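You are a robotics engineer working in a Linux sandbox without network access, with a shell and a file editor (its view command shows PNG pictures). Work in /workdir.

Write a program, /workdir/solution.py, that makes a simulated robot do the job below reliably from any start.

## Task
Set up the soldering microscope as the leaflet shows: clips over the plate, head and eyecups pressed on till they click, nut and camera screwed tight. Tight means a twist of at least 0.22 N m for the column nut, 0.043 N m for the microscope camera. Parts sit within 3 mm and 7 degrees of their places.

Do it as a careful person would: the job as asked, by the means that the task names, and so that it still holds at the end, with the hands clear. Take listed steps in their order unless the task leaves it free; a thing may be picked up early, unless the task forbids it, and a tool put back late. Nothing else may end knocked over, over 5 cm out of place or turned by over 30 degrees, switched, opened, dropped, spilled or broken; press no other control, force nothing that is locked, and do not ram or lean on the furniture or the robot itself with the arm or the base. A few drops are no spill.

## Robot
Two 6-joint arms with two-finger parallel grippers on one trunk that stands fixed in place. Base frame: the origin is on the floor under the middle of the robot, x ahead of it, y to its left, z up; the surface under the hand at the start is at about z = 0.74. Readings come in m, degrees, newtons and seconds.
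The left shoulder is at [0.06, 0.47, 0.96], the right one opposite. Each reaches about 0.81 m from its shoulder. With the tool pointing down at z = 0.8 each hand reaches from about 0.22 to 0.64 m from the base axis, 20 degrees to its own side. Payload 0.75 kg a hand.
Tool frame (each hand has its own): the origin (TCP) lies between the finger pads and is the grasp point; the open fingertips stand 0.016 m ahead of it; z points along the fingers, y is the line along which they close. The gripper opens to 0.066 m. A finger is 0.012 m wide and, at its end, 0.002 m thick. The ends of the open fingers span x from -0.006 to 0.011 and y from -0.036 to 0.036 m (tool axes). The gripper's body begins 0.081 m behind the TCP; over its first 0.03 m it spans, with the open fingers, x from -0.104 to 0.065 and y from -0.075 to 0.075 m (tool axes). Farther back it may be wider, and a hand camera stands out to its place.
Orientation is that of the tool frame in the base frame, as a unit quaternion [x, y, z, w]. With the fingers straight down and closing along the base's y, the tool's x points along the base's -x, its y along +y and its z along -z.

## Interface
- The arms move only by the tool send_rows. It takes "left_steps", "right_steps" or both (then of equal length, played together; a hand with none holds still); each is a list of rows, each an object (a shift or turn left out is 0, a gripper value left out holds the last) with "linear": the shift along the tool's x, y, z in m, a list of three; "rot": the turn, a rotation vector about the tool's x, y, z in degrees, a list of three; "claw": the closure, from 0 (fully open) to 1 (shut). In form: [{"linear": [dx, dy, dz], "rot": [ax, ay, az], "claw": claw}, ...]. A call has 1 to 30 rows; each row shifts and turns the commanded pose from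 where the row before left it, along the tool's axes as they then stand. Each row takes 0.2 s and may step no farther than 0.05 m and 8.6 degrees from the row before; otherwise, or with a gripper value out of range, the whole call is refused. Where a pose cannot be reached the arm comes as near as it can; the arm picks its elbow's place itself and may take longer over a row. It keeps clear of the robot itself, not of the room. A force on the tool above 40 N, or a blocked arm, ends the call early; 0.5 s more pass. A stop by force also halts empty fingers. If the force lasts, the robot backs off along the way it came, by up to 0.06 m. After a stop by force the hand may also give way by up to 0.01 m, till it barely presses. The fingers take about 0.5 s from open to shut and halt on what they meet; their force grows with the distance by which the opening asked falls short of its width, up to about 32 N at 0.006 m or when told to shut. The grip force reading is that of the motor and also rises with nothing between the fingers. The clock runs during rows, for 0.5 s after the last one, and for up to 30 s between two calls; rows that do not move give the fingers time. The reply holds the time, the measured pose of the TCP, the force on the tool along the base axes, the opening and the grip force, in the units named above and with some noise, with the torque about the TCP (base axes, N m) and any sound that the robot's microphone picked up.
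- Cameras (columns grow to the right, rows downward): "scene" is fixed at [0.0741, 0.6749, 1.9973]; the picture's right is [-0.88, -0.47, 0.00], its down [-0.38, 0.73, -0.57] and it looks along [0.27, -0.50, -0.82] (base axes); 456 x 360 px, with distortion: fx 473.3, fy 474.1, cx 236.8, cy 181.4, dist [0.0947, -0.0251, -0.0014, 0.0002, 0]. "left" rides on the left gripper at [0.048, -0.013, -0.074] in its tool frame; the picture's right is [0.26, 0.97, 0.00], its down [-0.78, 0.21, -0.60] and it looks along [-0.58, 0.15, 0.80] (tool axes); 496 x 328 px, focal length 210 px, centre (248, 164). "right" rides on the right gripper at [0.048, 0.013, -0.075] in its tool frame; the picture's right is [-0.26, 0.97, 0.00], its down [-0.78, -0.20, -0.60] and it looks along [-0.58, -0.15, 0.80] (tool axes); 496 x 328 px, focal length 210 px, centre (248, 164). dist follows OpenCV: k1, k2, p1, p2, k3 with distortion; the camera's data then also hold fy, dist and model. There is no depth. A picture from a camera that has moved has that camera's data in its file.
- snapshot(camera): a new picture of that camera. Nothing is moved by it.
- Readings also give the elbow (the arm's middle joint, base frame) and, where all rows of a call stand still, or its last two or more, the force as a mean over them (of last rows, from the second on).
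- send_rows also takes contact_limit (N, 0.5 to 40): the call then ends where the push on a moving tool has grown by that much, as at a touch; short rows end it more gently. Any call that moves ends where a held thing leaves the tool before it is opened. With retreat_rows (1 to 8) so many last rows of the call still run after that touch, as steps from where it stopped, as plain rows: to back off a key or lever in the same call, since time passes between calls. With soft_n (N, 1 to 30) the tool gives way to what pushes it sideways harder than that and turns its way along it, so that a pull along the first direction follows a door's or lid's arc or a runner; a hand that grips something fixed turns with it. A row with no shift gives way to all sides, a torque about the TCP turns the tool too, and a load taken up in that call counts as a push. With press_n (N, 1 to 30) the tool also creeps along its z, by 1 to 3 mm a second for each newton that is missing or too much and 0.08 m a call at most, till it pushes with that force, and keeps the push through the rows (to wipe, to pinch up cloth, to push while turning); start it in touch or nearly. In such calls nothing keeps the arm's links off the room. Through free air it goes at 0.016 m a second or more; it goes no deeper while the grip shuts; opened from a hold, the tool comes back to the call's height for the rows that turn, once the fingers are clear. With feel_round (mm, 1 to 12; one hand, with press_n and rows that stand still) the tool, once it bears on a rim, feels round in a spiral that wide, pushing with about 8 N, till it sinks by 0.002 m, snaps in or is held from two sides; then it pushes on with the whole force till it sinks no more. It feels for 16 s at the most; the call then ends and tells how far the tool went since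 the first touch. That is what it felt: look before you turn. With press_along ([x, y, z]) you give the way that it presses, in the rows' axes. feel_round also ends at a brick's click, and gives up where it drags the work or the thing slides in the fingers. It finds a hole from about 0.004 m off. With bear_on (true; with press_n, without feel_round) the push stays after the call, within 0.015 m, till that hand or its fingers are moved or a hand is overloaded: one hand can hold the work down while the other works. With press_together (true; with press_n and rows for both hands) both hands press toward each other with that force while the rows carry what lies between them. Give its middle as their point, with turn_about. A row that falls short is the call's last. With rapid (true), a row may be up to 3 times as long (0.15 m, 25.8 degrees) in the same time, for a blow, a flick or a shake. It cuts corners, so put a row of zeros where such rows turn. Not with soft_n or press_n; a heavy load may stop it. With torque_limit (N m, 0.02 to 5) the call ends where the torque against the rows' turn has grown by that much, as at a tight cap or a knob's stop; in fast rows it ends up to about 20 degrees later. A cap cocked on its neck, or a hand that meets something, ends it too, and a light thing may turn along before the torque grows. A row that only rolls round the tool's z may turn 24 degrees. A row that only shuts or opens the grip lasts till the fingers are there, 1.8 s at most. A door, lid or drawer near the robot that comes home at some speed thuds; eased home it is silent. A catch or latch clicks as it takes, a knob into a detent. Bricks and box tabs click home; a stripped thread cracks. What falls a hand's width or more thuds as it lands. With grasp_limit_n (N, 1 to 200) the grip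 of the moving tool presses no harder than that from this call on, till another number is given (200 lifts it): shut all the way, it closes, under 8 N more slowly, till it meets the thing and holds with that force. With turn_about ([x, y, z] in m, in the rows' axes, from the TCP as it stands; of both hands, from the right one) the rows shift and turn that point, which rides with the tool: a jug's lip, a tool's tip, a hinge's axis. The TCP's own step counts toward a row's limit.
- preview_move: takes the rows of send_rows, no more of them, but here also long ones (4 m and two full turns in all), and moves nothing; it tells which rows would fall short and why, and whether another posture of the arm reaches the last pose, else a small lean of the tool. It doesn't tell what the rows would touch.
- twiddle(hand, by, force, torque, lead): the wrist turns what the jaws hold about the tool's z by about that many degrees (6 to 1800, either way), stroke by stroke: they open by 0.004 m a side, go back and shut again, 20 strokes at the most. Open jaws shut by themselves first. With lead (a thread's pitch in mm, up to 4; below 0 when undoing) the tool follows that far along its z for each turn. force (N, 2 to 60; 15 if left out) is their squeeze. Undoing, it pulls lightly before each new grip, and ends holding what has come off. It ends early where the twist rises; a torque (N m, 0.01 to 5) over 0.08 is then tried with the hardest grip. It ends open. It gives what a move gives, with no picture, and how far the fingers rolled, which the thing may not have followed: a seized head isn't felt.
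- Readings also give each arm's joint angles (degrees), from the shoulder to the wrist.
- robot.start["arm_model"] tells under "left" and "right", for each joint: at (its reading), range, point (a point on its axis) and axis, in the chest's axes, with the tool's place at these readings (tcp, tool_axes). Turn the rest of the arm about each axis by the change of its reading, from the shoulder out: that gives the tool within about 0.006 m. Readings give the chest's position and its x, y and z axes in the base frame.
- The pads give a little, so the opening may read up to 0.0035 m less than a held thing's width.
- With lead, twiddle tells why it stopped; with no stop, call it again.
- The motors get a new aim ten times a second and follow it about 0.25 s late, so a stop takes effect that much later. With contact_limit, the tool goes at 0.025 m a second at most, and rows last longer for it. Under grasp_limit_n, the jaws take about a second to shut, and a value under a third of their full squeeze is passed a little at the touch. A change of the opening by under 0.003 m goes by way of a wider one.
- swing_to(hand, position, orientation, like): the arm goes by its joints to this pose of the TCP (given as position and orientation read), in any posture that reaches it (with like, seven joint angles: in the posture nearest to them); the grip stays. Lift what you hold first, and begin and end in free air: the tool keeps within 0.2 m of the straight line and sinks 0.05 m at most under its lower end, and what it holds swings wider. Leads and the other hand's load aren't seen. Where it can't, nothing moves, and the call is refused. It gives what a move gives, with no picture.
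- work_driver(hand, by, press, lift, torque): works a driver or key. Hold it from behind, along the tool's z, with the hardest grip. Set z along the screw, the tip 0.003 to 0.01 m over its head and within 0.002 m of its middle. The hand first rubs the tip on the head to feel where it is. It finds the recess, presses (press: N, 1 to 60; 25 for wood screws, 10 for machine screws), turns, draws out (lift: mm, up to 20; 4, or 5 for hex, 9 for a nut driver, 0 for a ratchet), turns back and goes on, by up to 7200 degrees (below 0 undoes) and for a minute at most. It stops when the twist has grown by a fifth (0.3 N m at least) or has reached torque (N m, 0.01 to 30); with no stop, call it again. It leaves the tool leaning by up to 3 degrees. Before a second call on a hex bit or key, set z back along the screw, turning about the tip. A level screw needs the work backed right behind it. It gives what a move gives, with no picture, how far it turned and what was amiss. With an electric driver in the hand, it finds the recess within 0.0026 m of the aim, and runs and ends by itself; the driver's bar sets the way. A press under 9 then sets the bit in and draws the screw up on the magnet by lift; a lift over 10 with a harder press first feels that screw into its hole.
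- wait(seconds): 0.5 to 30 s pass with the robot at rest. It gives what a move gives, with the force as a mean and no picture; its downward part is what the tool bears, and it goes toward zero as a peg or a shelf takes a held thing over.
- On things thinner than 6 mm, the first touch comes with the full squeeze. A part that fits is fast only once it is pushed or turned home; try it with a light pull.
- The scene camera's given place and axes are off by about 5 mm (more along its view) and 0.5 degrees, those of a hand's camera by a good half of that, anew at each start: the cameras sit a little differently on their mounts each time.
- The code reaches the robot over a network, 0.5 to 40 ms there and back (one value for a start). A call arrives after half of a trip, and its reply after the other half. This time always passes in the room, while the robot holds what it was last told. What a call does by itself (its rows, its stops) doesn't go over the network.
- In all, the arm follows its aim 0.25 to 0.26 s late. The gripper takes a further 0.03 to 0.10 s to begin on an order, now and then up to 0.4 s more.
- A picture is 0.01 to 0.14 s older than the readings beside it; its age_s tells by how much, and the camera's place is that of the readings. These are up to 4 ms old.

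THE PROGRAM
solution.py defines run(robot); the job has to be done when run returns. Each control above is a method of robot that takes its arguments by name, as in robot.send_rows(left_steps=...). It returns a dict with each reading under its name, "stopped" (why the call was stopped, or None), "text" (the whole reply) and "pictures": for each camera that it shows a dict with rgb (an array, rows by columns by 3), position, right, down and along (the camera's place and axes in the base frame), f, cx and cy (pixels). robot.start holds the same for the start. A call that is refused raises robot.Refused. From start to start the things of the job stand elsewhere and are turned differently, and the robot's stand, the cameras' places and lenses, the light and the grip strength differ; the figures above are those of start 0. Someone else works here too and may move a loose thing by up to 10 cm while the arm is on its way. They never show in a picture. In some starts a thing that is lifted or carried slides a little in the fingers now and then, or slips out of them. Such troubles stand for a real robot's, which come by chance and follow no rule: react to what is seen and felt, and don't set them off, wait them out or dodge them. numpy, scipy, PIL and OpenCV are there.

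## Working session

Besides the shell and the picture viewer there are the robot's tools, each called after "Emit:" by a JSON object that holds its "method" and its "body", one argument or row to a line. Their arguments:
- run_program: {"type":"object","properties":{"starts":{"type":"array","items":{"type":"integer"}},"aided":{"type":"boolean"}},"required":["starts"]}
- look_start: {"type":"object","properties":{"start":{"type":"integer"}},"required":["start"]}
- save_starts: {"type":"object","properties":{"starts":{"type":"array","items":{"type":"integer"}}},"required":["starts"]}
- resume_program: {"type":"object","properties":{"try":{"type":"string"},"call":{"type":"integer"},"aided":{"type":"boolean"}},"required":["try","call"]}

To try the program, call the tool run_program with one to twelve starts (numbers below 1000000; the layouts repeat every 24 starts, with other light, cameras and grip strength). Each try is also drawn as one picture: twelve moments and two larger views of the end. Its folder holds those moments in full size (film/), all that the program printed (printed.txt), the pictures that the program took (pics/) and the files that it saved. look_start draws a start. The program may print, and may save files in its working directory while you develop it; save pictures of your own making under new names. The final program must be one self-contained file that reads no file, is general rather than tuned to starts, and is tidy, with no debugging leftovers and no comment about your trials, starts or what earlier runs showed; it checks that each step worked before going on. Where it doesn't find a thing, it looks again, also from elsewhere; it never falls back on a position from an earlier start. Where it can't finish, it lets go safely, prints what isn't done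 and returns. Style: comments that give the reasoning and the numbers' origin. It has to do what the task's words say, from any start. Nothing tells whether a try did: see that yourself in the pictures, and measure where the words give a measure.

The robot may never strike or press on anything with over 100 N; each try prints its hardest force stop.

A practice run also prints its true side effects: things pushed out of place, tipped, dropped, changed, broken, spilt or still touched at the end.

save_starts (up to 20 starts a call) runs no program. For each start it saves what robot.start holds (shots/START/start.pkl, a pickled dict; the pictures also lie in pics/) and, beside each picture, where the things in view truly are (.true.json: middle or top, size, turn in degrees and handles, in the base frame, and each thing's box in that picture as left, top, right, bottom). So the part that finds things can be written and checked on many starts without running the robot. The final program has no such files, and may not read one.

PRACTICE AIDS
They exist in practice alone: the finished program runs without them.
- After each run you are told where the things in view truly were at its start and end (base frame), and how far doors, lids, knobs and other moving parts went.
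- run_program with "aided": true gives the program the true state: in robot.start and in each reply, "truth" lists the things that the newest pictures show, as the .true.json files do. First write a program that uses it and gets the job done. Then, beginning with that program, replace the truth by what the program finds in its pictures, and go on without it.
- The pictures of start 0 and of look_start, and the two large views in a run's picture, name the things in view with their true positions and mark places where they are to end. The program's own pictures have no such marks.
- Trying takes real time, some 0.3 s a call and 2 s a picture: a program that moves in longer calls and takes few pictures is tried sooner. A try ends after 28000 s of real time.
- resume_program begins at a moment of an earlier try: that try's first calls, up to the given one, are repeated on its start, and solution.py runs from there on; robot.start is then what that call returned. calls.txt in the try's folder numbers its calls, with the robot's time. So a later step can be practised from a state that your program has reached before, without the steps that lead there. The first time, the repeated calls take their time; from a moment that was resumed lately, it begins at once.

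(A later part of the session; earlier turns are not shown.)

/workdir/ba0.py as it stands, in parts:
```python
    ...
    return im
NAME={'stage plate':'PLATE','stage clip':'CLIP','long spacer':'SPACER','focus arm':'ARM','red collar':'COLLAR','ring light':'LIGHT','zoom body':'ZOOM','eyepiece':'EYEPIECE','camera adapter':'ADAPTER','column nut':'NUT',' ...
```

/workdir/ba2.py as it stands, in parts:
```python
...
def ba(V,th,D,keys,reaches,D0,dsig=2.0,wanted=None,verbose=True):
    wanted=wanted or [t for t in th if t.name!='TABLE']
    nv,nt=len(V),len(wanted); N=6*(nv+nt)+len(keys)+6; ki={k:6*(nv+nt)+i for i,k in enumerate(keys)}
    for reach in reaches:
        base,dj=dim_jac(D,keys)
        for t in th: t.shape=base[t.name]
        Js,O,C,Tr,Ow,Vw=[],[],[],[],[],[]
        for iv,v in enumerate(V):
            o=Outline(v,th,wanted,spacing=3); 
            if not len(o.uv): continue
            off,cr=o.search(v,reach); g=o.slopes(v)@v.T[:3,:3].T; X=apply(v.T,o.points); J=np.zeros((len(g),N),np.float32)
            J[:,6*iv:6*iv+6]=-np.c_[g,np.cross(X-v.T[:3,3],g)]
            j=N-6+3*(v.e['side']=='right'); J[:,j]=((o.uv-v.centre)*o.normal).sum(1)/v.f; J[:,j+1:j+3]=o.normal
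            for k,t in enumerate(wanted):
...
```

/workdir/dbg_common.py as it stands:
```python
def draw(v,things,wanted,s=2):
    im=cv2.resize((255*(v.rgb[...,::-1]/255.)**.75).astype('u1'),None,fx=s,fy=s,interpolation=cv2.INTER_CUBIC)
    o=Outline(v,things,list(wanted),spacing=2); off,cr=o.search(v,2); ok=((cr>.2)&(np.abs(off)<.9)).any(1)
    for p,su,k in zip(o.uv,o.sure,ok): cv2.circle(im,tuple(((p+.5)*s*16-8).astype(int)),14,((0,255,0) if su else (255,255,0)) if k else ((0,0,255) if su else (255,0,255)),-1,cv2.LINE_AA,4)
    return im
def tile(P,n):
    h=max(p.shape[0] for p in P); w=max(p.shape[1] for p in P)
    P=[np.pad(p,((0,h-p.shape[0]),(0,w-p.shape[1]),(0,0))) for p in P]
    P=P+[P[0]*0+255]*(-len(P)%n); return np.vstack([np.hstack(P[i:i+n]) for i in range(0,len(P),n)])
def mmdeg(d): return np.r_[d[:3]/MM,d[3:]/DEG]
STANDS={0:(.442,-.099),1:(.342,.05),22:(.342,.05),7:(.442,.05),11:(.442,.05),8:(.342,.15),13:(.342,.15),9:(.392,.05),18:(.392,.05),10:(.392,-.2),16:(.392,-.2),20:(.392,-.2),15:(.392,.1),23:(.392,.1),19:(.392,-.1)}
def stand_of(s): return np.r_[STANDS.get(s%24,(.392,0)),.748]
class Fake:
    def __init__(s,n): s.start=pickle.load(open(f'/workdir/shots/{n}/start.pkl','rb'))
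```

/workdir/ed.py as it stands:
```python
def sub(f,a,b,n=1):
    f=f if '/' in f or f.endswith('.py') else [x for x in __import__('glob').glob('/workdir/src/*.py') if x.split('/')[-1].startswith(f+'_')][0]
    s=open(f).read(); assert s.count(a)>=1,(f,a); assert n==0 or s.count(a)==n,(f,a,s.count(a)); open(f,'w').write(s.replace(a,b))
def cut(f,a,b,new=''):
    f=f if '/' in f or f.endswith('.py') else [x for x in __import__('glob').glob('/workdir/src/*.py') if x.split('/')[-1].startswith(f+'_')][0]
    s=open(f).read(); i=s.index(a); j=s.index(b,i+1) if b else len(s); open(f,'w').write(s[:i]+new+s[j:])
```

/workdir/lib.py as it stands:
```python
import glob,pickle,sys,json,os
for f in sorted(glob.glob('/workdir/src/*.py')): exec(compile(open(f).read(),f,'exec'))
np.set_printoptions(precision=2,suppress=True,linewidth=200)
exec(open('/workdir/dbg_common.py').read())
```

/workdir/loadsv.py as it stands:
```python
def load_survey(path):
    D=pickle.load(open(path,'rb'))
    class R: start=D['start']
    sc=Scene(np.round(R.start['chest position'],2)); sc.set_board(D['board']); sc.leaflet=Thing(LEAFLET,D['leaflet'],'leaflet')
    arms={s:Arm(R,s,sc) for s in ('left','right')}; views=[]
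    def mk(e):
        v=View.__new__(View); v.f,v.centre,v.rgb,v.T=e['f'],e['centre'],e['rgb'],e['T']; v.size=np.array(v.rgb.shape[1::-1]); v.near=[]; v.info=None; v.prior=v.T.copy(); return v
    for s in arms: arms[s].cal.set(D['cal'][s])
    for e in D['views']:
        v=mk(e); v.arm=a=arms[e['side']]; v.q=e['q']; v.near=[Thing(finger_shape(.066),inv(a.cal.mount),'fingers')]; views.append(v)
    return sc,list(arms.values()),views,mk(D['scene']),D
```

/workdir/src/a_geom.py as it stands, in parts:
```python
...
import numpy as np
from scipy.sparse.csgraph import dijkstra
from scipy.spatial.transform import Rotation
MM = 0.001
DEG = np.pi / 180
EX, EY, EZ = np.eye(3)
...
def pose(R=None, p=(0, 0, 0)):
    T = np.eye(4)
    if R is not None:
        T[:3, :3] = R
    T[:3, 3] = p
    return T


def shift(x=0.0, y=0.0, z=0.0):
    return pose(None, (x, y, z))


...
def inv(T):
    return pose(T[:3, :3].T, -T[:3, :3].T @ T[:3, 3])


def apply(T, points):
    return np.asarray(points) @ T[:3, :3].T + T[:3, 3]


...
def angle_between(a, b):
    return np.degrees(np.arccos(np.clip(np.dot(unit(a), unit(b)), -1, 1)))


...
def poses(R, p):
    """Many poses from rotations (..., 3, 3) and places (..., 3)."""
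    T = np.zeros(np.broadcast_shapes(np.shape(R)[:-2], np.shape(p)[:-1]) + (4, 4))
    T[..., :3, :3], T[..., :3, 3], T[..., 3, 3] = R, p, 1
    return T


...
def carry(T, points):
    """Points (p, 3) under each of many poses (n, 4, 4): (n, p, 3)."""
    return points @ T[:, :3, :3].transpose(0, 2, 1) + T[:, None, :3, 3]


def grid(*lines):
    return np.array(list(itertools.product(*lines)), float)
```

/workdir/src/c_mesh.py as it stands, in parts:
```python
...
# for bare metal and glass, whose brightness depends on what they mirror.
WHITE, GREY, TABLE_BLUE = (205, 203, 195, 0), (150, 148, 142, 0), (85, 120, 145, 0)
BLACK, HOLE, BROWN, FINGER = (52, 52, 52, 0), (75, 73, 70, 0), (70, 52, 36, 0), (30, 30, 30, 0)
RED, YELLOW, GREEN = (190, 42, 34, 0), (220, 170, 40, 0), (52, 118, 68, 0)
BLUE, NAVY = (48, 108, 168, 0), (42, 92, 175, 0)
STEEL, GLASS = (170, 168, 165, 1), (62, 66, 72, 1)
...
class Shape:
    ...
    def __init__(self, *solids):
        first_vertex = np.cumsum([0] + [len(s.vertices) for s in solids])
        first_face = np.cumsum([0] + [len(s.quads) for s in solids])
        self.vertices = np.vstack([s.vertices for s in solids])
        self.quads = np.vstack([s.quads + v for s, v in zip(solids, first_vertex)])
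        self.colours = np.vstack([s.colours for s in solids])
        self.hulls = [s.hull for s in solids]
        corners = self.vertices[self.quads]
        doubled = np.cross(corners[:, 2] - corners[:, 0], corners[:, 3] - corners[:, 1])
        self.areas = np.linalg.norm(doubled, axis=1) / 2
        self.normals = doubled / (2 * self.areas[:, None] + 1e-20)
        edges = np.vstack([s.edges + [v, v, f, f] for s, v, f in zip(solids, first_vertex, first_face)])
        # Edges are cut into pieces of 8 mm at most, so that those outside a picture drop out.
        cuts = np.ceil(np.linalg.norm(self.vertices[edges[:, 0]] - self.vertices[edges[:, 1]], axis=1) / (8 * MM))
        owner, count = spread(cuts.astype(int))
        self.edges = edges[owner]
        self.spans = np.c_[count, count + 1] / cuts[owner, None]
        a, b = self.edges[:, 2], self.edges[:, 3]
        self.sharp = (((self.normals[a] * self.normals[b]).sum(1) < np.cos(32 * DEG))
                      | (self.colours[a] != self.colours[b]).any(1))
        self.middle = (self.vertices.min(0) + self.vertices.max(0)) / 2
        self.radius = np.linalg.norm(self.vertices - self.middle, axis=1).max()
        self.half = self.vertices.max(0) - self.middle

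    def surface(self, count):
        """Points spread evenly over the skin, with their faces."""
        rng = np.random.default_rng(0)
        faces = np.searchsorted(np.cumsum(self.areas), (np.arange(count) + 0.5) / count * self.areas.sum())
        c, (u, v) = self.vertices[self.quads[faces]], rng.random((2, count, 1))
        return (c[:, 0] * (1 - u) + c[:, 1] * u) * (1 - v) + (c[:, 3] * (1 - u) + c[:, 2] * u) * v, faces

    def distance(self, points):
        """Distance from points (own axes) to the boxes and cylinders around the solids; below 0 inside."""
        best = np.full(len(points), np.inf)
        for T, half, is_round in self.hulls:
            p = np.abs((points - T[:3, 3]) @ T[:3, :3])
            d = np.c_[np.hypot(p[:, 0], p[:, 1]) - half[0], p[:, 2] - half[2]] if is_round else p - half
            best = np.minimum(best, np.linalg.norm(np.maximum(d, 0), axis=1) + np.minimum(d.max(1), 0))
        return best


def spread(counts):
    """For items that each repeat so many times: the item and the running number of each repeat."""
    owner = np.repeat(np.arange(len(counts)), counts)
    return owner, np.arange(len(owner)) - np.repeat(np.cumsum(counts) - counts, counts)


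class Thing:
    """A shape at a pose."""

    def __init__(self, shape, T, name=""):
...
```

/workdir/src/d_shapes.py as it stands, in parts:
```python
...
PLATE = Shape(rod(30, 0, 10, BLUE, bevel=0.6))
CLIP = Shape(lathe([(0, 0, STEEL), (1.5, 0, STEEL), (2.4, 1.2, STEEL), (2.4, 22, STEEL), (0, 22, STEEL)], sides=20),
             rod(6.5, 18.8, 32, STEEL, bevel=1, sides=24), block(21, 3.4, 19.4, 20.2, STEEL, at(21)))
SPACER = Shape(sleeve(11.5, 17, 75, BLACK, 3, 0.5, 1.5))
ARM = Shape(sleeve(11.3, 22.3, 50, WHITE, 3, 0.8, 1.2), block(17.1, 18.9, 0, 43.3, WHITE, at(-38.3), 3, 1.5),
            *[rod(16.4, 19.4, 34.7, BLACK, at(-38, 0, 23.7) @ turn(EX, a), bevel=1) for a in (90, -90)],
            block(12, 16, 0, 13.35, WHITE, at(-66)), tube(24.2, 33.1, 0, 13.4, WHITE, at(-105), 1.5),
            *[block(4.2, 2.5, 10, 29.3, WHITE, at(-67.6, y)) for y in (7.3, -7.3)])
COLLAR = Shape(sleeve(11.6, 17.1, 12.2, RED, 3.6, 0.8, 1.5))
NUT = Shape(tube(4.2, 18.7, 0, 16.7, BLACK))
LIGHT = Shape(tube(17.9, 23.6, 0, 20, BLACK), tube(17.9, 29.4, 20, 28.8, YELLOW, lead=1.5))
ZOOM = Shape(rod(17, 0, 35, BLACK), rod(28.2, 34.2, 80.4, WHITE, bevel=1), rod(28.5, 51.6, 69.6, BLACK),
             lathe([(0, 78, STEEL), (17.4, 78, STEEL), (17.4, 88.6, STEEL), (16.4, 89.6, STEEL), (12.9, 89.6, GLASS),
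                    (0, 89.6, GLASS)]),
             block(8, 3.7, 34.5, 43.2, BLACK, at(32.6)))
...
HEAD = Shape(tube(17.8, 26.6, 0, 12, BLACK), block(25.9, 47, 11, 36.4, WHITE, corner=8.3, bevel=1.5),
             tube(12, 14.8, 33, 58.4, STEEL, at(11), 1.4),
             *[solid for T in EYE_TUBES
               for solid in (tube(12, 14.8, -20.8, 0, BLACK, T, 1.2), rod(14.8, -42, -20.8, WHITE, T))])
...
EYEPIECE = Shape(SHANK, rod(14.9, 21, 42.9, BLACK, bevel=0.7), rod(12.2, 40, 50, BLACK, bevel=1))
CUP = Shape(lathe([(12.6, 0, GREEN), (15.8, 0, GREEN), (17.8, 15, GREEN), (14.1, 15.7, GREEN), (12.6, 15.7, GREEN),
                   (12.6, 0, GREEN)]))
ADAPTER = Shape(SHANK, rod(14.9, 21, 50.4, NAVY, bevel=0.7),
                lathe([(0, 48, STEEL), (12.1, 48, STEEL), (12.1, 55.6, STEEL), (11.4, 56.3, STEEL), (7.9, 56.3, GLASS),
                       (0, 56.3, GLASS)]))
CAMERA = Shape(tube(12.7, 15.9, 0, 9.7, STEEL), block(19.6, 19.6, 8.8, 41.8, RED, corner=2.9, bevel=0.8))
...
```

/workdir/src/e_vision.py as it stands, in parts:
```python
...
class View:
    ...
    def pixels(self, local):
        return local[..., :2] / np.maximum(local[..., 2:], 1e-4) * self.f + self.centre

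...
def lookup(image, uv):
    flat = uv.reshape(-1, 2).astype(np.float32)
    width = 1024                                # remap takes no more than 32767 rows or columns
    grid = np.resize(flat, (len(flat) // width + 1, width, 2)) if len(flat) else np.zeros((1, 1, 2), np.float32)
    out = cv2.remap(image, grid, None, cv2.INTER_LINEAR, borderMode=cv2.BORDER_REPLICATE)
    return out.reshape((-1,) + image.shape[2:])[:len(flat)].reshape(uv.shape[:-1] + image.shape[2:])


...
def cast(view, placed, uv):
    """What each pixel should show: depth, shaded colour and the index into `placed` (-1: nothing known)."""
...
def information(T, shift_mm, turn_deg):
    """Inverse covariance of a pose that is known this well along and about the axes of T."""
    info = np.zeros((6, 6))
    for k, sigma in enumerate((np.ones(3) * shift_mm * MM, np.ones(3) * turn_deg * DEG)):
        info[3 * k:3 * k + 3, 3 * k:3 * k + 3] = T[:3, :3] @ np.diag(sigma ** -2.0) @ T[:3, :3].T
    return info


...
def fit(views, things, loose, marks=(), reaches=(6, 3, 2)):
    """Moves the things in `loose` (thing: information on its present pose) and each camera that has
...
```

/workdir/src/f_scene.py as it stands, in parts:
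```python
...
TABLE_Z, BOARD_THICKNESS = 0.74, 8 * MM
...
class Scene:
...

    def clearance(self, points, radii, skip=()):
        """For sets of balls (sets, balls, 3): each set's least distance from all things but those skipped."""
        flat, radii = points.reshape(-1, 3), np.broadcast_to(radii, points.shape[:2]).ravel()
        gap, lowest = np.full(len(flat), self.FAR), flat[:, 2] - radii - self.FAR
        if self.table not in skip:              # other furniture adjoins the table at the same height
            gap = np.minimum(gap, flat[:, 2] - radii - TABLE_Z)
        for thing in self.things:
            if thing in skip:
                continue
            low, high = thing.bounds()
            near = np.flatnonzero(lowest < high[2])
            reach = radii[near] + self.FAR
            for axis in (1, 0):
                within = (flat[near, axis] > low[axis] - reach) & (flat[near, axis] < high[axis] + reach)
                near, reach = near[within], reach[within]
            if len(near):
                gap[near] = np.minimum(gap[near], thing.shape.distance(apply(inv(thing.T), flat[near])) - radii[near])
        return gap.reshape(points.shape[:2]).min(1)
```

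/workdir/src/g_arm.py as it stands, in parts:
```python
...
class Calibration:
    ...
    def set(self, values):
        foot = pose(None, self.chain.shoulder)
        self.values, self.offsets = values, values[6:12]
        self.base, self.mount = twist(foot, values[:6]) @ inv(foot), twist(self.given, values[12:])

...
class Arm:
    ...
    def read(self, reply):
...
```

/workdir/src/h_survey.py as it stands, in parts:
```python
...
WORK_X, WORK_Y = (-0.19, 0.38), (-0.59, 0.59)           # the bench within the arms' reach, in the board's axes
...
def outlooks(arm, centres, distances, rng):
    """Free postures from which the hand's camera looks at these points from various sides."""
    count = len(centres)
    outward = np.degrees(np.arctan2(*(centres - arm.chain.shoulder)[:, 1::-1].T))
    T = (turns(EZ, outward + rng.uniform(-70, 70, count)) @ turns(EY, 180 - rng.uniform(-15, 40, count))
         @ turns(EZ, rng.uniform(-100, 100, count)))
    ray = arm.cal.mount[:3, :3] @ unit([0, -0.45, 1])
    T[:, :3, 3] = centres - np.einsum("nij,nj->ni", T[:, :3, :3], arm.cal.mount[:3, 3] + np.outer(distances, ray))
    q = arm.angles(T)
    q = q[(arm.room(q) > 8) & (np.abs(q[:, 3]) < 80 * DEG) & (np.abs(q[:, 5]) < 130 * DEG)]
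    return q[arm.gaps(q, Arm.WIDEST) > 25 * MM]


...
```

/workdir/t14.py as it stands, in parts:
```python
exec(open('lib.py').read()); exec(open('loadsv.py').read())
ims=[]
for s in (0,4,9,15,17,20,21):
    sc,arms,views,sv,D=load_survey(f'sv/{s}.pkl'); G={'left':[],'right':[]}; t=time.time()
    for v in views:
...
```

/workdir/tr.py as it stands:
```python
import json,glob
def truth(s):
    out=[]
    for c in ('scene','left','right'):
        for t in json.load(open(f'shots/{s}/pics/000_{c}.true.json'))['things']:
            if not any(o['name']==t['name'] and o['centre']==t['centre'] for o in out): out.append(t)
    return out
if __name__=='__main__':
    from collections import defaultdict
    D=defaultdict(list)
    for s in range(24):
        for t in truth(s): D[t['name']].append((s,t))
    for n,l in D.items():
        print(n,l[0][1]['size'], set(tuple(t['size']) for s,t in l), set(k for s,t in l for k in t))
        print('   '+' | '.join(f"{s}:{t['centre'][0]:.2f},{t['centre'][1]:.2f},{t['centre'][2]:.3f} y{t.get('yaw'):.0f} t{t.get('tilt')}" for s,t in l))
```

View /workdir/v/a.png

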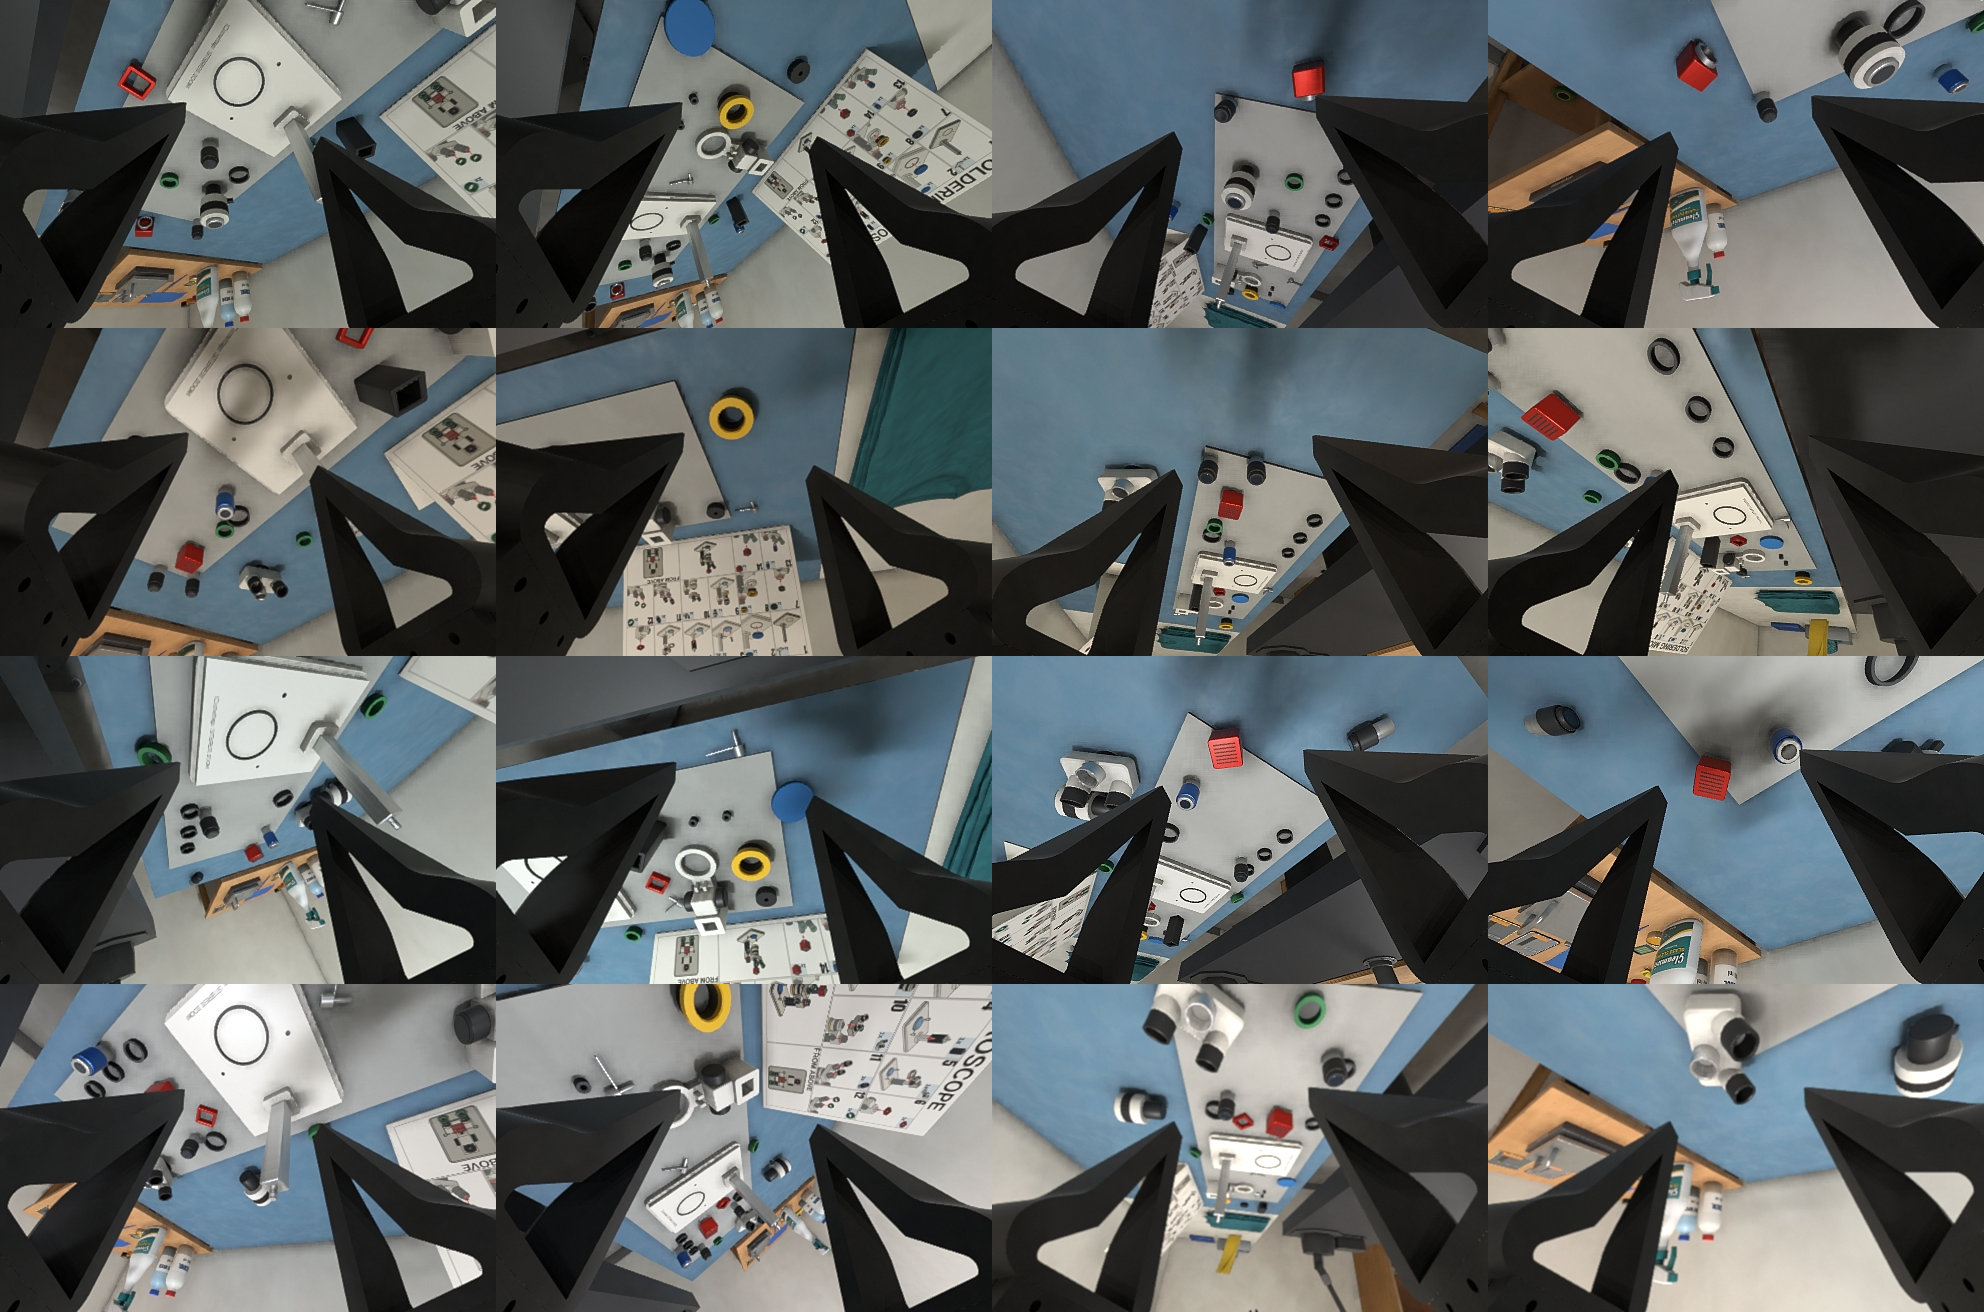

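```bash
cd /workdir; python - <<'E'
from ed import *
sub('c','(205, 203, 195, 0), (150, 148, 142, 0), (85, 120, 145, 0)','(212, 209, 200, 0), (150, 148, 142, 0), (91, 115, 134, 0)')
sub('c','''        self.hulls = [s.hull for s in solids]
''','''        self.hulls = [s.hull for s in solids]
        self.owners = np.repeat(np.arange(len(solids)), np.diff(first_face))
''')
cut('c','    def surface(','def spread(','''    def surface(self, count):
        """About so many points spread evenly over the outer skin, with their faces."""
        rng = np.random.default_rng(0)
        faces = np.searchsorted(np.cumsum(self.areas), (np.arange(3 * count) + 0.5) / (3 * count) * self.areas.sum())
        c, (u, v) = self.vertices[self.quads[faces]], rng.random((2, len(faces), 1))
        points = (c[:, 0] * (1 - u) + c[:, 1] * u) * (1 - v) + (c[:, 3] * (1 - u) + c[:, 2] * u) * v
        buried = self.distances(points + 0.2 * MM * self.normals[faces]) < 0
        buried[self.owners[faces], np.arange(len(faces))] = False
        outer = np.flatnonzero(~buried.any(0))
        chosen = outer[np.linspace(0, len(outer) - 1, count).astype(int)]
        return points[chosen], faces[chosen]

    def distances(self, points):
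        """Distance from points (own axes) to the box or cylinder around each solid; below 0 inside."""
        out = []
        for T, half, is_round in self.hulls:
            p = np.abs((points - T[:3, 3]) @ T[:3, :3])
            d = np.c_[np.hypot(p[:, 0], p[:, 1]) - half[0], p[:, 2] - half[2]] if is_round else p - half
            out.append(np.linalg.norm(np.maximum(d, 0), axis=1) + np.minimum(d.max(1), 0))
        return np.array(out)

    def distance(self, points):
        return self.distances(points).min(0)


''')
sub('a','from scipy.sparse','from scipy.ndimage import map_coordinates\nfrom scipy.sparse')
E
cat > src/i_find.py <<'E'


# ---------------------------------------------------------------- finding the parts

PALETTE = np.array([WHITE, BLACK, RED, YELLOW, GREEN, BLUE, NAVY, STEEL], float)


def tint(rgb):
    """A colour as its hue (three shares of its brightness) and the logarithm of that brightness."""
    lifted = np.asarray(rgb, np.float32)[..., :3] + 14          # keeps the hue of dark pixels calm
    level = lifted.mean(-1, keepdims=True)
    return np.concatenate([lifted / level, np.log(level)], -1)


def likeness(seen, wanted, darker, lighter, hue=0.07):
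    """0 to 1: whether a tint can be the wanted one, in shade or in full light."""
    hue = hue + 0.22 * np.linalg.norm(wanted[..., :3] - 1, axis=-1)
    level = seen[..., 3] - wanted[..., 3]
    off = np.maximum(np.maximum(-level - darker, level - lighter), 0) / 0.13
    return np.exp(-0.5 * (((seen[..., :3] - wanted[..., :3]) ** 2).sum(-1) / hue ** 2 + off ** 2))


def evidence(view, scene):
    """For each pixel: how much it speaks for (up to 1) or against (to -1) an unknown thing of each
    colour of the palette, and the depth of the known thing behind it (0 where it tells nothing)."""
    width, height = view.size
    uv = grid(np.arange(0, height, 2), np.arange(0, width, 2))[:, ::-1] + 0.5
    placed = view.placed(scene.things)
    depth, colour, which = cast(view, placed, uv)
    plain = np.isin(which, [k for k, (thing, _) in enumerate(placed) if thing in (scene.table, scene.board, scene.stand)])
    small = lookup(view.rgb, uv)
    gain = np.median(small[plain] / colour[plain, :3], 0) if plain.sum() > 300 else np.ones(3)
    rgb = (view.rgb / gain).astype(np.float32)

    def full(values):
        return cv2.resize(values.astype(np.float32).reshape((height + 1) // 2, (width + 1) // 2, -1), (width, height),
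                          interpolation=cv2.INTER_NEAREST)

    seen, expected = tint(rgb), tint(full(colour[:, :3]))
    usual = likeness(seen, expected, 0.55, 0.2, 0.045)
    # Steel is as grey as the board; it shows by its streaks, where the board is smooth.
    level = seen[..., 3].copy()
    streaks = np.abs(level - np.log(cv2.medianBlur(np.clip(np.exp(level), 1, 255).astype(np.uint8), 11).astype(np.float32)))
    smooth = usual * np.exp(-0.5 * (cv2.GaussianBlur(streaks, (0, 0), 0.8) / 0.06) ** 2)
    votes = []
    for wanted in PALETTE:
        shiny = wanted[3] > 0
        match = likeness(seen, tint(wanted), *((0.9, 0.5) if shiny else (0.6, 0.3)))
        ground = smooth if shiny else usual
        votes.append(match * (1 - ground) - ground * (1 - match * (not shiny)))
    # Along the known things' own edges a pixel's doubt in their places would pass for something new.
    busy = cv2.morphologyEx(expected, cv2.MORPH_GRADIENT, np.ones((5, 5))).max(-1) > 0.1
    return np.stack(votes, -1).astype(np.float32), np.where((full(plain) > 0) & ~busy, full(np.where(plain, depth, 0)), 0)


class Volume:
    """For each 4 mm cell over the bench and each colour: whether the pictures agree that it is there."""

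    STEP = 4 * MM

    def __init__(self, scene, views):
        self.scene, self.corner = scene, scene.board.T @ shift(WORK_X[0], WORK_Y[0], -6 * MM)
        self.size = (np.array([np.ptp(WORK_X), np.ptp(WORK_Y), 0.1]) / self.STEP).astype(int)
        cells = np.indices(self.size, np.float32).reshape(3, -1) * np.float32(self.STEP)
        votes, weights = np.zeros((cells.shape[1], len(PALETTE)), np.float32), np.zeros(cells.shape[1], np.float32)
        for view in views:
            said, depth = evidence(view, scene)
            M = (inv(view.T) @ self.corner).astype(np.float32)
            x, y, z = M[:3, :3] @ cells + M[:3, 3:]
            scale = np.float32(view.f) / np.maximum(z, 0.02)
            u, v = x * scale + np.float32(view.centre[0] + 0.5), y * scale + np.float32(view.centre[1] + 0.5)
            cell = np.flatnonzero((z > 0.04) & (z < 0.6) & (u >= 0) & (u < view.size[0]) & (v >= 0) & (v < view.size[1]))
            pixel = v[cell].astype(int) * view.size[0] + u[cell].astype(int)
            open_to = z[cell] < depth.ravel()[pixel]
            cell, pixel = cell[open_to], pixel[open_to]
            weight = np.minimum(0.28 / z[cell], 1.3) ** 2
            votes[cell] += said.reshape(-1, len(PALETTE))[pixel] * weight[:, None]
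            weights[cell] += weight
        self.votes = np.ascontiguousarray((votes / (weights[:, None] + 0.8)).T).reshape(-1, *self.size)

    def scores(self, T, points, colours):
        """The mean vote for coloured points at each of many poses."""
        where = carry(inv(self.corner) @ T, points) / self.STEP
        total = sum(map_coordinates(self.votes[k], np.moveaxis(where[:, colours == k], -1, 0), order=1).sum(1)
                    for k in set(colours))
        return total / len(points)

    def clear(self, thing):
        """Takes away the votes that a newly found thing accounts for."""
        middle = apply(inv(self.corner), thing.middle) / self.STEP
        reach = thing.shape.radius / self.STEP + 2
        cells = grid(*[np.arange(max(0, int(m - reach)), min(n, int(m + reach) + 1)) for m, n in zip(middle, self.size)])
        inside = cells[thing.shape.distance(apply(inv(thing.T) @ self.corner, cells * self.STEP)) < 4 * MM].astype(int)
        self.votes[(slice(None), *inside.T)] = -0.3

    def guesses(self, shape, key, rng, count=4):
        """The likeliest distinct poses of a shape, whose colour `key` stands out most, with their scores."""
        points, faces = shape.surface(160)
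        colours = np.linalg.norm(tint(shape.colours[faces])[:, None] - tint(PALETTE), axis=2).argmin(1)
        key = (PALETTE == key).all(1).argmax()
        strength = np.maximum(self.votes[key].ravel() - 0.1, 0).astype(float) ** 3
        if not strength.any():
            return []
        # Random poses that put a point of that colour over a cell that has it: upright, lying or any way.
        n = 24000 if shape.radius > 35 * MM else 9000
        cells = np.array(np.unravel_index(rng.choice(len(strength), n, p=strength / strength.sum()), self.size)).T
        lean = rng.choice([0, 90, 180], n, p=[0.5, 0.4, 0.1]) + rng.normal(size=n) * rng.choice([3, 25], n)
        R = Rotation.from_euler("ZYZ", np.c_[rng.uniform(0, 360, n), lean, rng.uniform(0, 360, n)], degrees=True).as_matrix()
        place = apply(self.corner, cells * self.STEP)
        floor = self.scene.ground(place)
        place -= np.einsum("nij,nj->ni", R, rng.choice(points[colours == key], n))
        place[:, 2] = floor - (R[:, 2] @ points.T).min(1)
        T = poses(R, place)
        T = T[distinct(T, self.scores(T, points[::3], colours[::3]), shape, 14)]
        best = self.scores(T, points, colours)
        for size in np.geomspace(1, 0.15, 9):
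            step = rng.normal(size=(len(T), 50, 6)) * size * np.repeat([3.5 * MM, 11 * DEG], 3)
            about = poses(Rotation.from_rotvec(step[..., 3:].reshape(-1, 3)).as_matrix(), step[..., :3].reshape(-1, 3))
            tried = T.repeat(50, 0) @ pose(None, shape.middle) @ about @ pose(None, -shape.middle)
            scores = self.scores(tried, points, colours).reshape(len(T), 50)
            better = scores.max(1) > best
            T[better] = tried[scores.argmax(1) + 50 * np.arange(len(T))][better]
            best = np.maximum(best, scores.max(1))
        return [(T[k], best[k]) for k in distinct(T, best, shape, count)]


def distinct(T, scores, shape, count):
    """The best of many poses that differ in place, in their axis or in the lie of what sticks out."""
    tips = carry(T, np.array([[0, 0, 0], [0, 0, 2 * shape.middle[2]], shape.middle * [3, 3, 1]]))
    scores, chosen = scores.copy(), []
    while len(chosen) < count and scores.max() > -np.inf:
        chosen.append(scores.argmax())
        apart = np.linalg.norm(tips - tips[chosen[-1]], axis=2).max(1)
        scores[(apart < 0.5 * shape.radius) & (T[:, :3, 2] @ T[chosen[-1], :3, 2] > 0.7)] = -np.inf
    return chosen


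def best_views(views, thing, count):
    """The views that show a thing largest, clear of the fingers."""
    points, worth = apply(thing.T, thing.shape.surface(12)[0]), []
    for view in views:
        local = apply(inv(view.T), points)
        uv = view.pixels(local)
        free = view.inside(uv) & (local[:, 2] > 0.03)
        if free.any():
            free &= cast(view, [(t, t.T) for t in view.near], uv.clip(0, view.size))[2] < 0
        worth.append(free.mean() / np.linalg.norm(local, axis=1).mean())
    return [views[k] for k in np.argsort(worth)[::-1][:count] if worth[k] > 0.6]


def recognise(part, volume, views, scene, rng):
    """Tries the likeliest poses of a part against the pictures' edges and keeps the best."""
    results = []
    guesses = volume.guesses(part.shape, part.key, rng)
    for T, score in guesses:
        if score < 0.5 * guesses[0][1]:
            break
        part.T = T
        share, count = fit(best_views(views, part, 6), scene.things + [part], {part: information(T, 6, 15)}, (), (6, 4, 3, 2))[part]
        results.append((share * count / (count + 25) + 0.5 * score, share, score, count, part.T))
    results.sort(key=lambda r: -r[0])
    part.debug = [np.round(r[:4], 2) for r in results]
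    if results:
        part.T = results[0][-1]
    return bool(results) and results[0][0] > 0.45
E
python - <<'E'
from ed import *
sub('f','''    def clearance(''','''    def ground(self, points):
        """The height of the table, the board or the stand's foot under each point."""
        x, y, _ = np.abs(apply(inv(self.board.T), points)).T
        return TABLE_Z + np.select([(x < 0.11) & (y < 0.08), (x < 0.145) & (y < 0.38)], [28 * MM, BOARD_THICKNESS], 0)

    def clearance(''')
sub('e','''    for reach in reaches:
        blocks = []
''','''    if not views:
        return {thing: (0.0, 0) for thing in wanted}
    for reach in reaches:
        blocks = []
''')
E
cat > t15.py <<'E'
exec(open('lib.py').read()); exec(open('loadsv.py').read())
from tr import truth
K=[('stage plate',PLATE,BLUE),('ring light',LIGHT,YELLOW),('microscope camera',CAMERA,RED),('red collar',COLLAR,RED),('camera adapter',ADAPTER,NAVY),('eyecup',CUP,GREEN),('eyecup',CUP,GREEN),
 ('zoom body',ZOOM,BLACK),('focus arm',ARM,BLACK),('microscope head',HEAD,BLACK),('long spacer',SPACER,BLACK),('eyepiece',EYEPIECE,BLACK),('eyepiece',EYEPIECE,BLACK),('column nut',NUT,BLACK),None,('stage clip',CLIP,STEEL),('stage clip',CLIP,STEEL)]
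for s in map(int,sys.argv[1:]):
    sc,arms,views,sv,D=load_survey(f'sv/{s}.pkl'); rng=np.random.default_rng(0); t=time.time()
    for v in views: v.info=None
    vol=Volume(sc,views); print('start',s,'vol',round(time.time()-t,1)); TR=truth(s%24)
    cv2.imwrite('v/b.png',tile([np.clip(vol.votes[k].max(2)*255,0,255).astype('u1')[...,None].repeat(3,2) for k in range(8)],4))
    for k in K:
        if k is None: vol=Volume(sc,views); cv2.imwrite('v/c.png',np.clip(vol.votes[7].max(2)*255,0,255).astype('u1')); continue
        p=Thing(k[1],np.eye(4),k[0]); p.key=k[2]; ok=recognise(p,vol,views,sc,rng)
        c=apply(inv(sc.board.T),p.middle)+stand_of(s)+[0,.001,0]; T=[x for x in TR if x['name']==k[0]]
        e=min(T,key=lambda x:np.linalg.norm(x['centre']-c)) if T else None
        err=np.linalg.norm(e['centre']-c)/MM if e else -1; tilt=angle_between(p.T[:3,2],EZ)
        bad=not ok or err>3 or (e and min(abs(tilt-e['tilt']),abs(180-tilt-e['tilt']) if k[1] in (PLATE,COLLAR,SPACER,NUT) else 99)>4)
        if bad or len(sys.argv)==2: print('  ',k[0],ok,round(err,1),round(tilt),e and e['tilt'],*p.debug)
        if ok: sc.parts.append(p); vol.clear(p)
    print('  time',round(time.time()-t,1))
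    pickle.dump([(p.name,p.T) for p in sc.parts],open(f'sv/{s}_parts.pkl','wb'))
E
python t15.py 0
```

```text
start 0 vol 6.0
   stage plate True 0.7 13 13 [  1.13   0.86   0.6  661.  ] [  1.12   0.86   0.6  442.  ]
   ring light True 0.8 0 0 [   0.94    0.84    0.24 1018.  ] [  0.4    0.32   0.19 599.  ] [  0.29   0.22   0.16 897.  ]
   microscope camera True 4.1 96 0 [  0.77   0.59   0.41 530.  ] [  0.7    0.53   0.39 608.  ] [  0.68   0.5    0.4  592.  ] [  0.67   0.5    0.39 591.  ]
   red collar True 0.9 1 0 [  0.87   0.75   0.29 950.  ] [  0.86   0.74   0.29 959.  ] [  0.56   0.5    0.15 780.  ] [  0.45   0.4    0.15 539.  ]
   camera adapter True 1.4 0 0 [  0.89   0.81   0.2  710.  ] [  0.54   0.47   0.18 532.  ]
   eyecup True 1.9 3 0 [  0.78   0.8    0.09 287.  ] [  0.71   0.71   0.12 312.  ] [  0.65   0.67   0.09 227.  ] [  0.54   0.52   0.13 273.  ]
   eyecup True 2.0 2 0 [  0.72   0.71   0.12 315.  ] [  0.59   0.57   0.13 270.  ]
   zoom body True 0.9 1 0 [   0.93    0.8     0.3  1298.  ] [   0.91    0.78    0.29 1300.  ] [  0.24   0.13   0.23 340.  ] [  0.22   0.11   0.23 220.  ]
   focus arm False 229.3 86 0 [  0.32   0.23   0.26 157.  ] [  0.32   0.2    0.25 499.  ] [  0.3    0.2    0.24 276.  ] [  0.28   0.16   0.27 195.  ]
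   microscope head False 471.8 175 0 [  0.31   0.2    0.24 314.  ] [  0.24   0.13   0.24 285.  ] [  0.21   0.1    0.24 132.  ] [  0.19   0.08   0.24 161.  ]
   long spacer True 1.4 0 0 [  0.87   0.68   0.43 905.  ] [  0.87   0.67   0.43 910.  ]
   eyepiece True 1.5 1 0 [  0.99   0.85   0.36 497.  ] [  0.97   0.87   0.28 450.  ] [  0.42   0.31   0.31 141.  ] [  0.41   0.3    0.31 129.  ]
   eyepiece False 381.6 36 0 [  0.41   0.3    0.32 135.  ] [  0.34   0.24   0.3  113.  ] [  0.31   0.19   0.31 115.  ] [  0.27   0.16   0.28 109.  ]
   column nut True 2.1 2 0 [  0.89   0.81   0.33 219.  ] [  0.77   0.68   0.33 205.  ] [  0.65   0.49   0.4  248.  ] [  0.61   0.45   0.41 250.  ]
   stage clip True 116.3 45 90 [  0.84   0.58   0.61 280.  ] [  0.67   0.43   0.61 135.  ] [  0.54   0.29   0.61 119.  ] [ 0.53  0.27  0.64 72.  ]
   stage clip True 319.8 125 90 [  0.74   0.49   0.62 193.  ] [  0.68   0.39   0.63 323.  ] [  0.65   0.41   0.62 129.  ] [ 0.53  0.29  0.64 64.  ]
  time 24.4
```

```bash
cd /workdir; cat > t16.py <<'E'
exec(open('lib.py').read()); exec(open('loadsv.py').read())
sc,arms,views,sv,D=load_survey(f'sv/{sys.argv[1]}.pkl'); ims=[]
for i in map(int,sys.argv[2:]):
    v=views[i]; e,d=evidence(v,sc); ims.append(v.rgb[...,::-1])
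    for k in (1,7,0):
        x=e[...,k]*(d>0); im=np.dstack([(d==0)*90,np.clip(x,0,1)*255,np.clip(-x,0,1)*120]).astype('u1'); ims.append(im)
b=cv2.imread('v/b.png'); b=np.hstack([b[:143,295:590],b[143:,885:],b[:143,:295]]); b=cv2.resize(b,None,fx=2.2,fy=2.2)
cv2.imwrite('v/a.png',tile([tile(ims,4),b],1)[:328*len(ims)//4+320])
E
python t16.py 0 0 5 14
```

```text
Traceback (most recent call last):
  File "/workdir/t16.py", line 7, in <module>
    b=cv2.imread('v/b.png'); b=np.hstack([b[:143,295:590],b[143:,885:],b[:143,:295]]); b=cv2.resize(b,None,fx=2.2,fy=2.2)
                               ~~~~~~~~~^^^^^^^^^^^^^^^^^^^^^^^^^^^^^^^^^^^^^^^^^^^^^
ValueError: all the input array dimensions except for the concatenation axis must match exactly, but along dimension 0, the array at index 0 has size 143 and the array at index 1 has size 141
```

View /workdir/v/a.png

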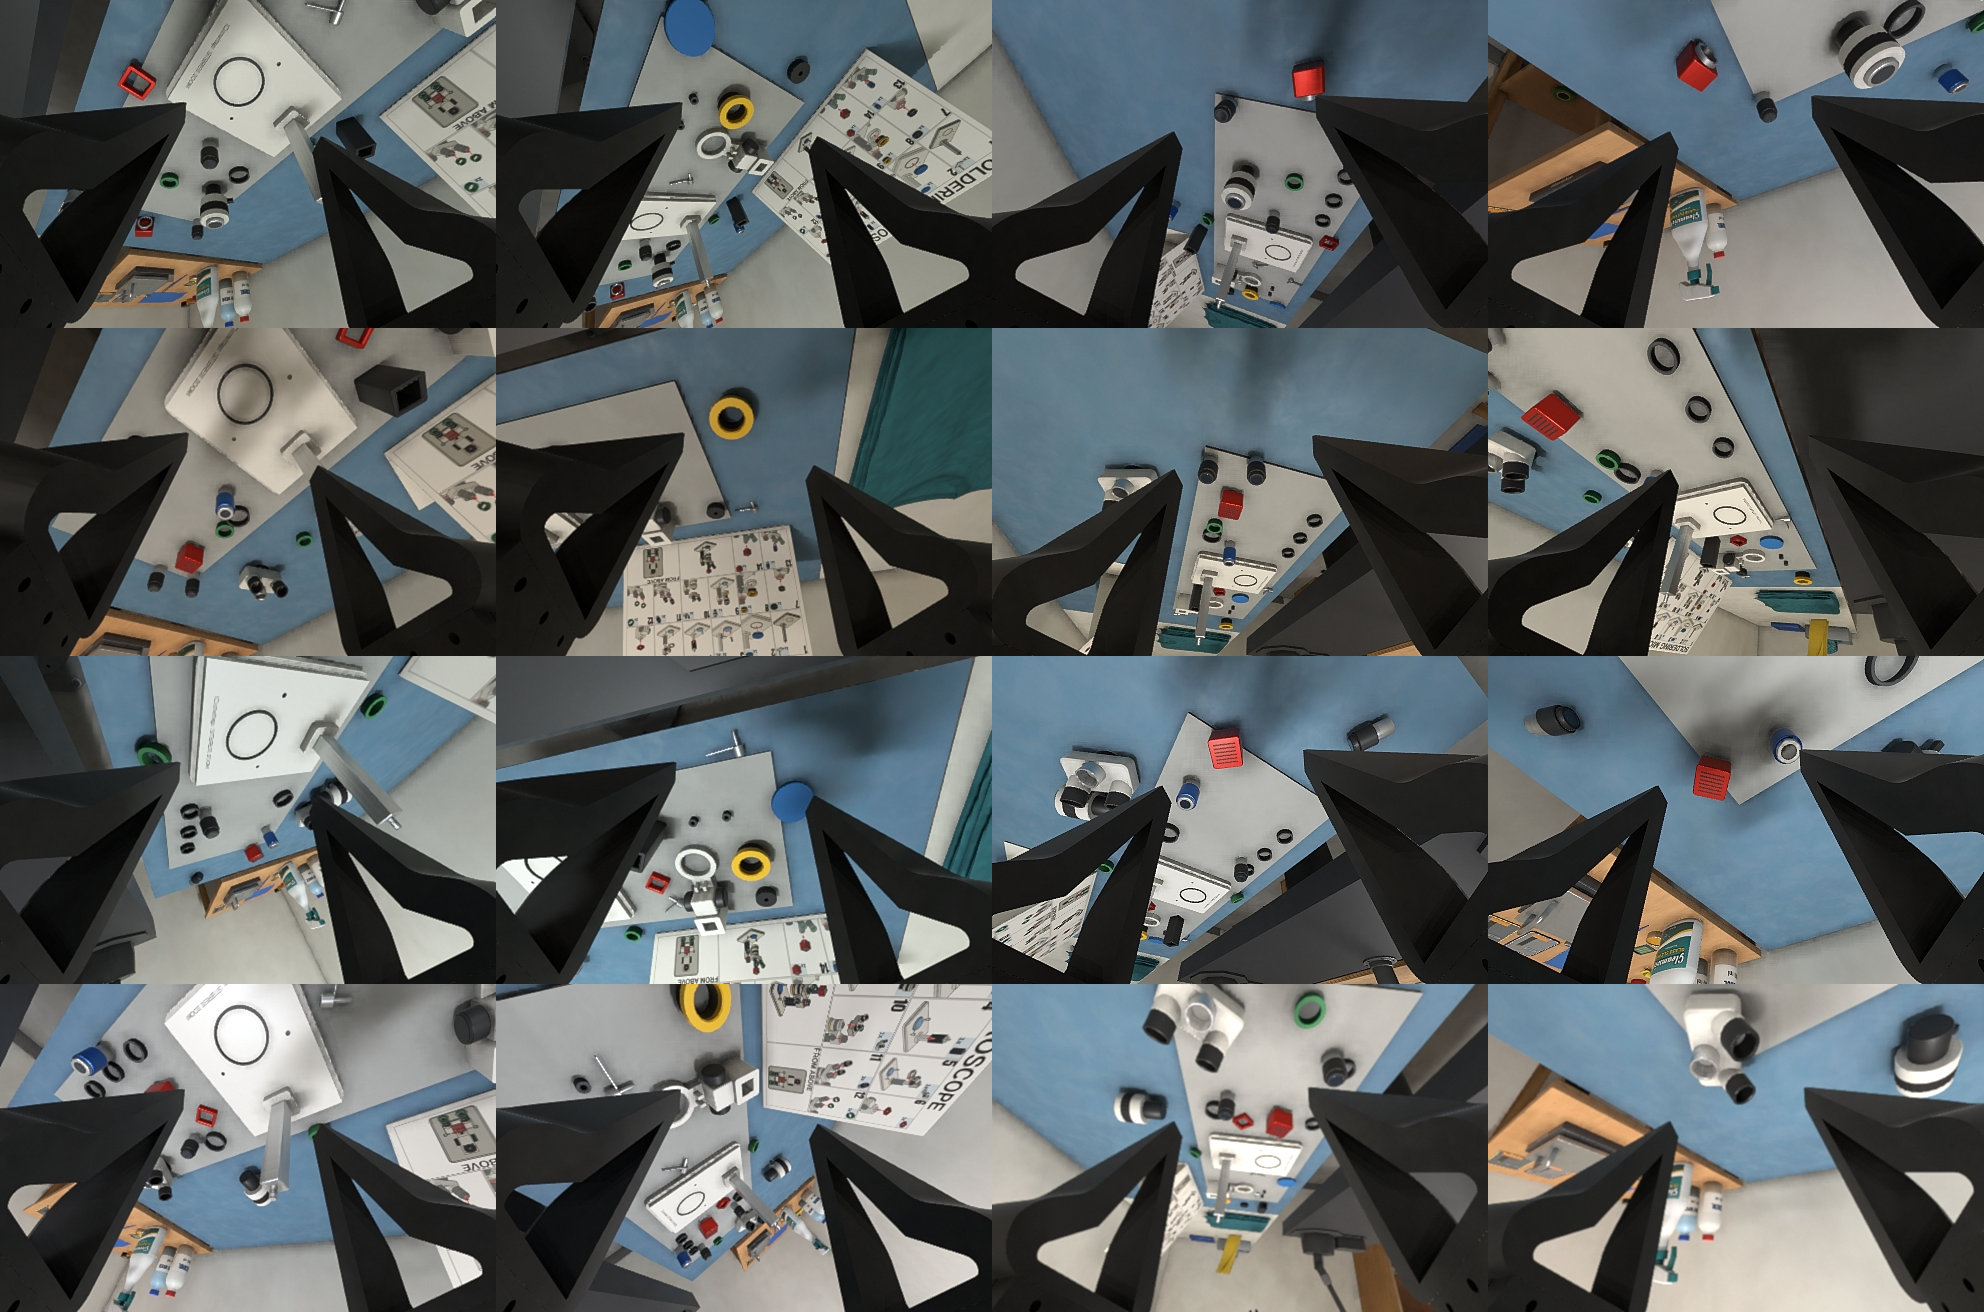

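```bash
cd /workdir; sed -i 's/b=np.hstack(\[b\[:143,295:590\],b\[143:,885:\],b\[:143,:295\]\])/h,w=b.shape[0]\/\/2,b.shape[1]\/\/4; b=np.hstack([b[:h,w:2*w],b[h:,3*w:],b[:h,:w]])/' t16.py; python t16.py 0 0 5 14 && echo ok
```

```text
ok
```

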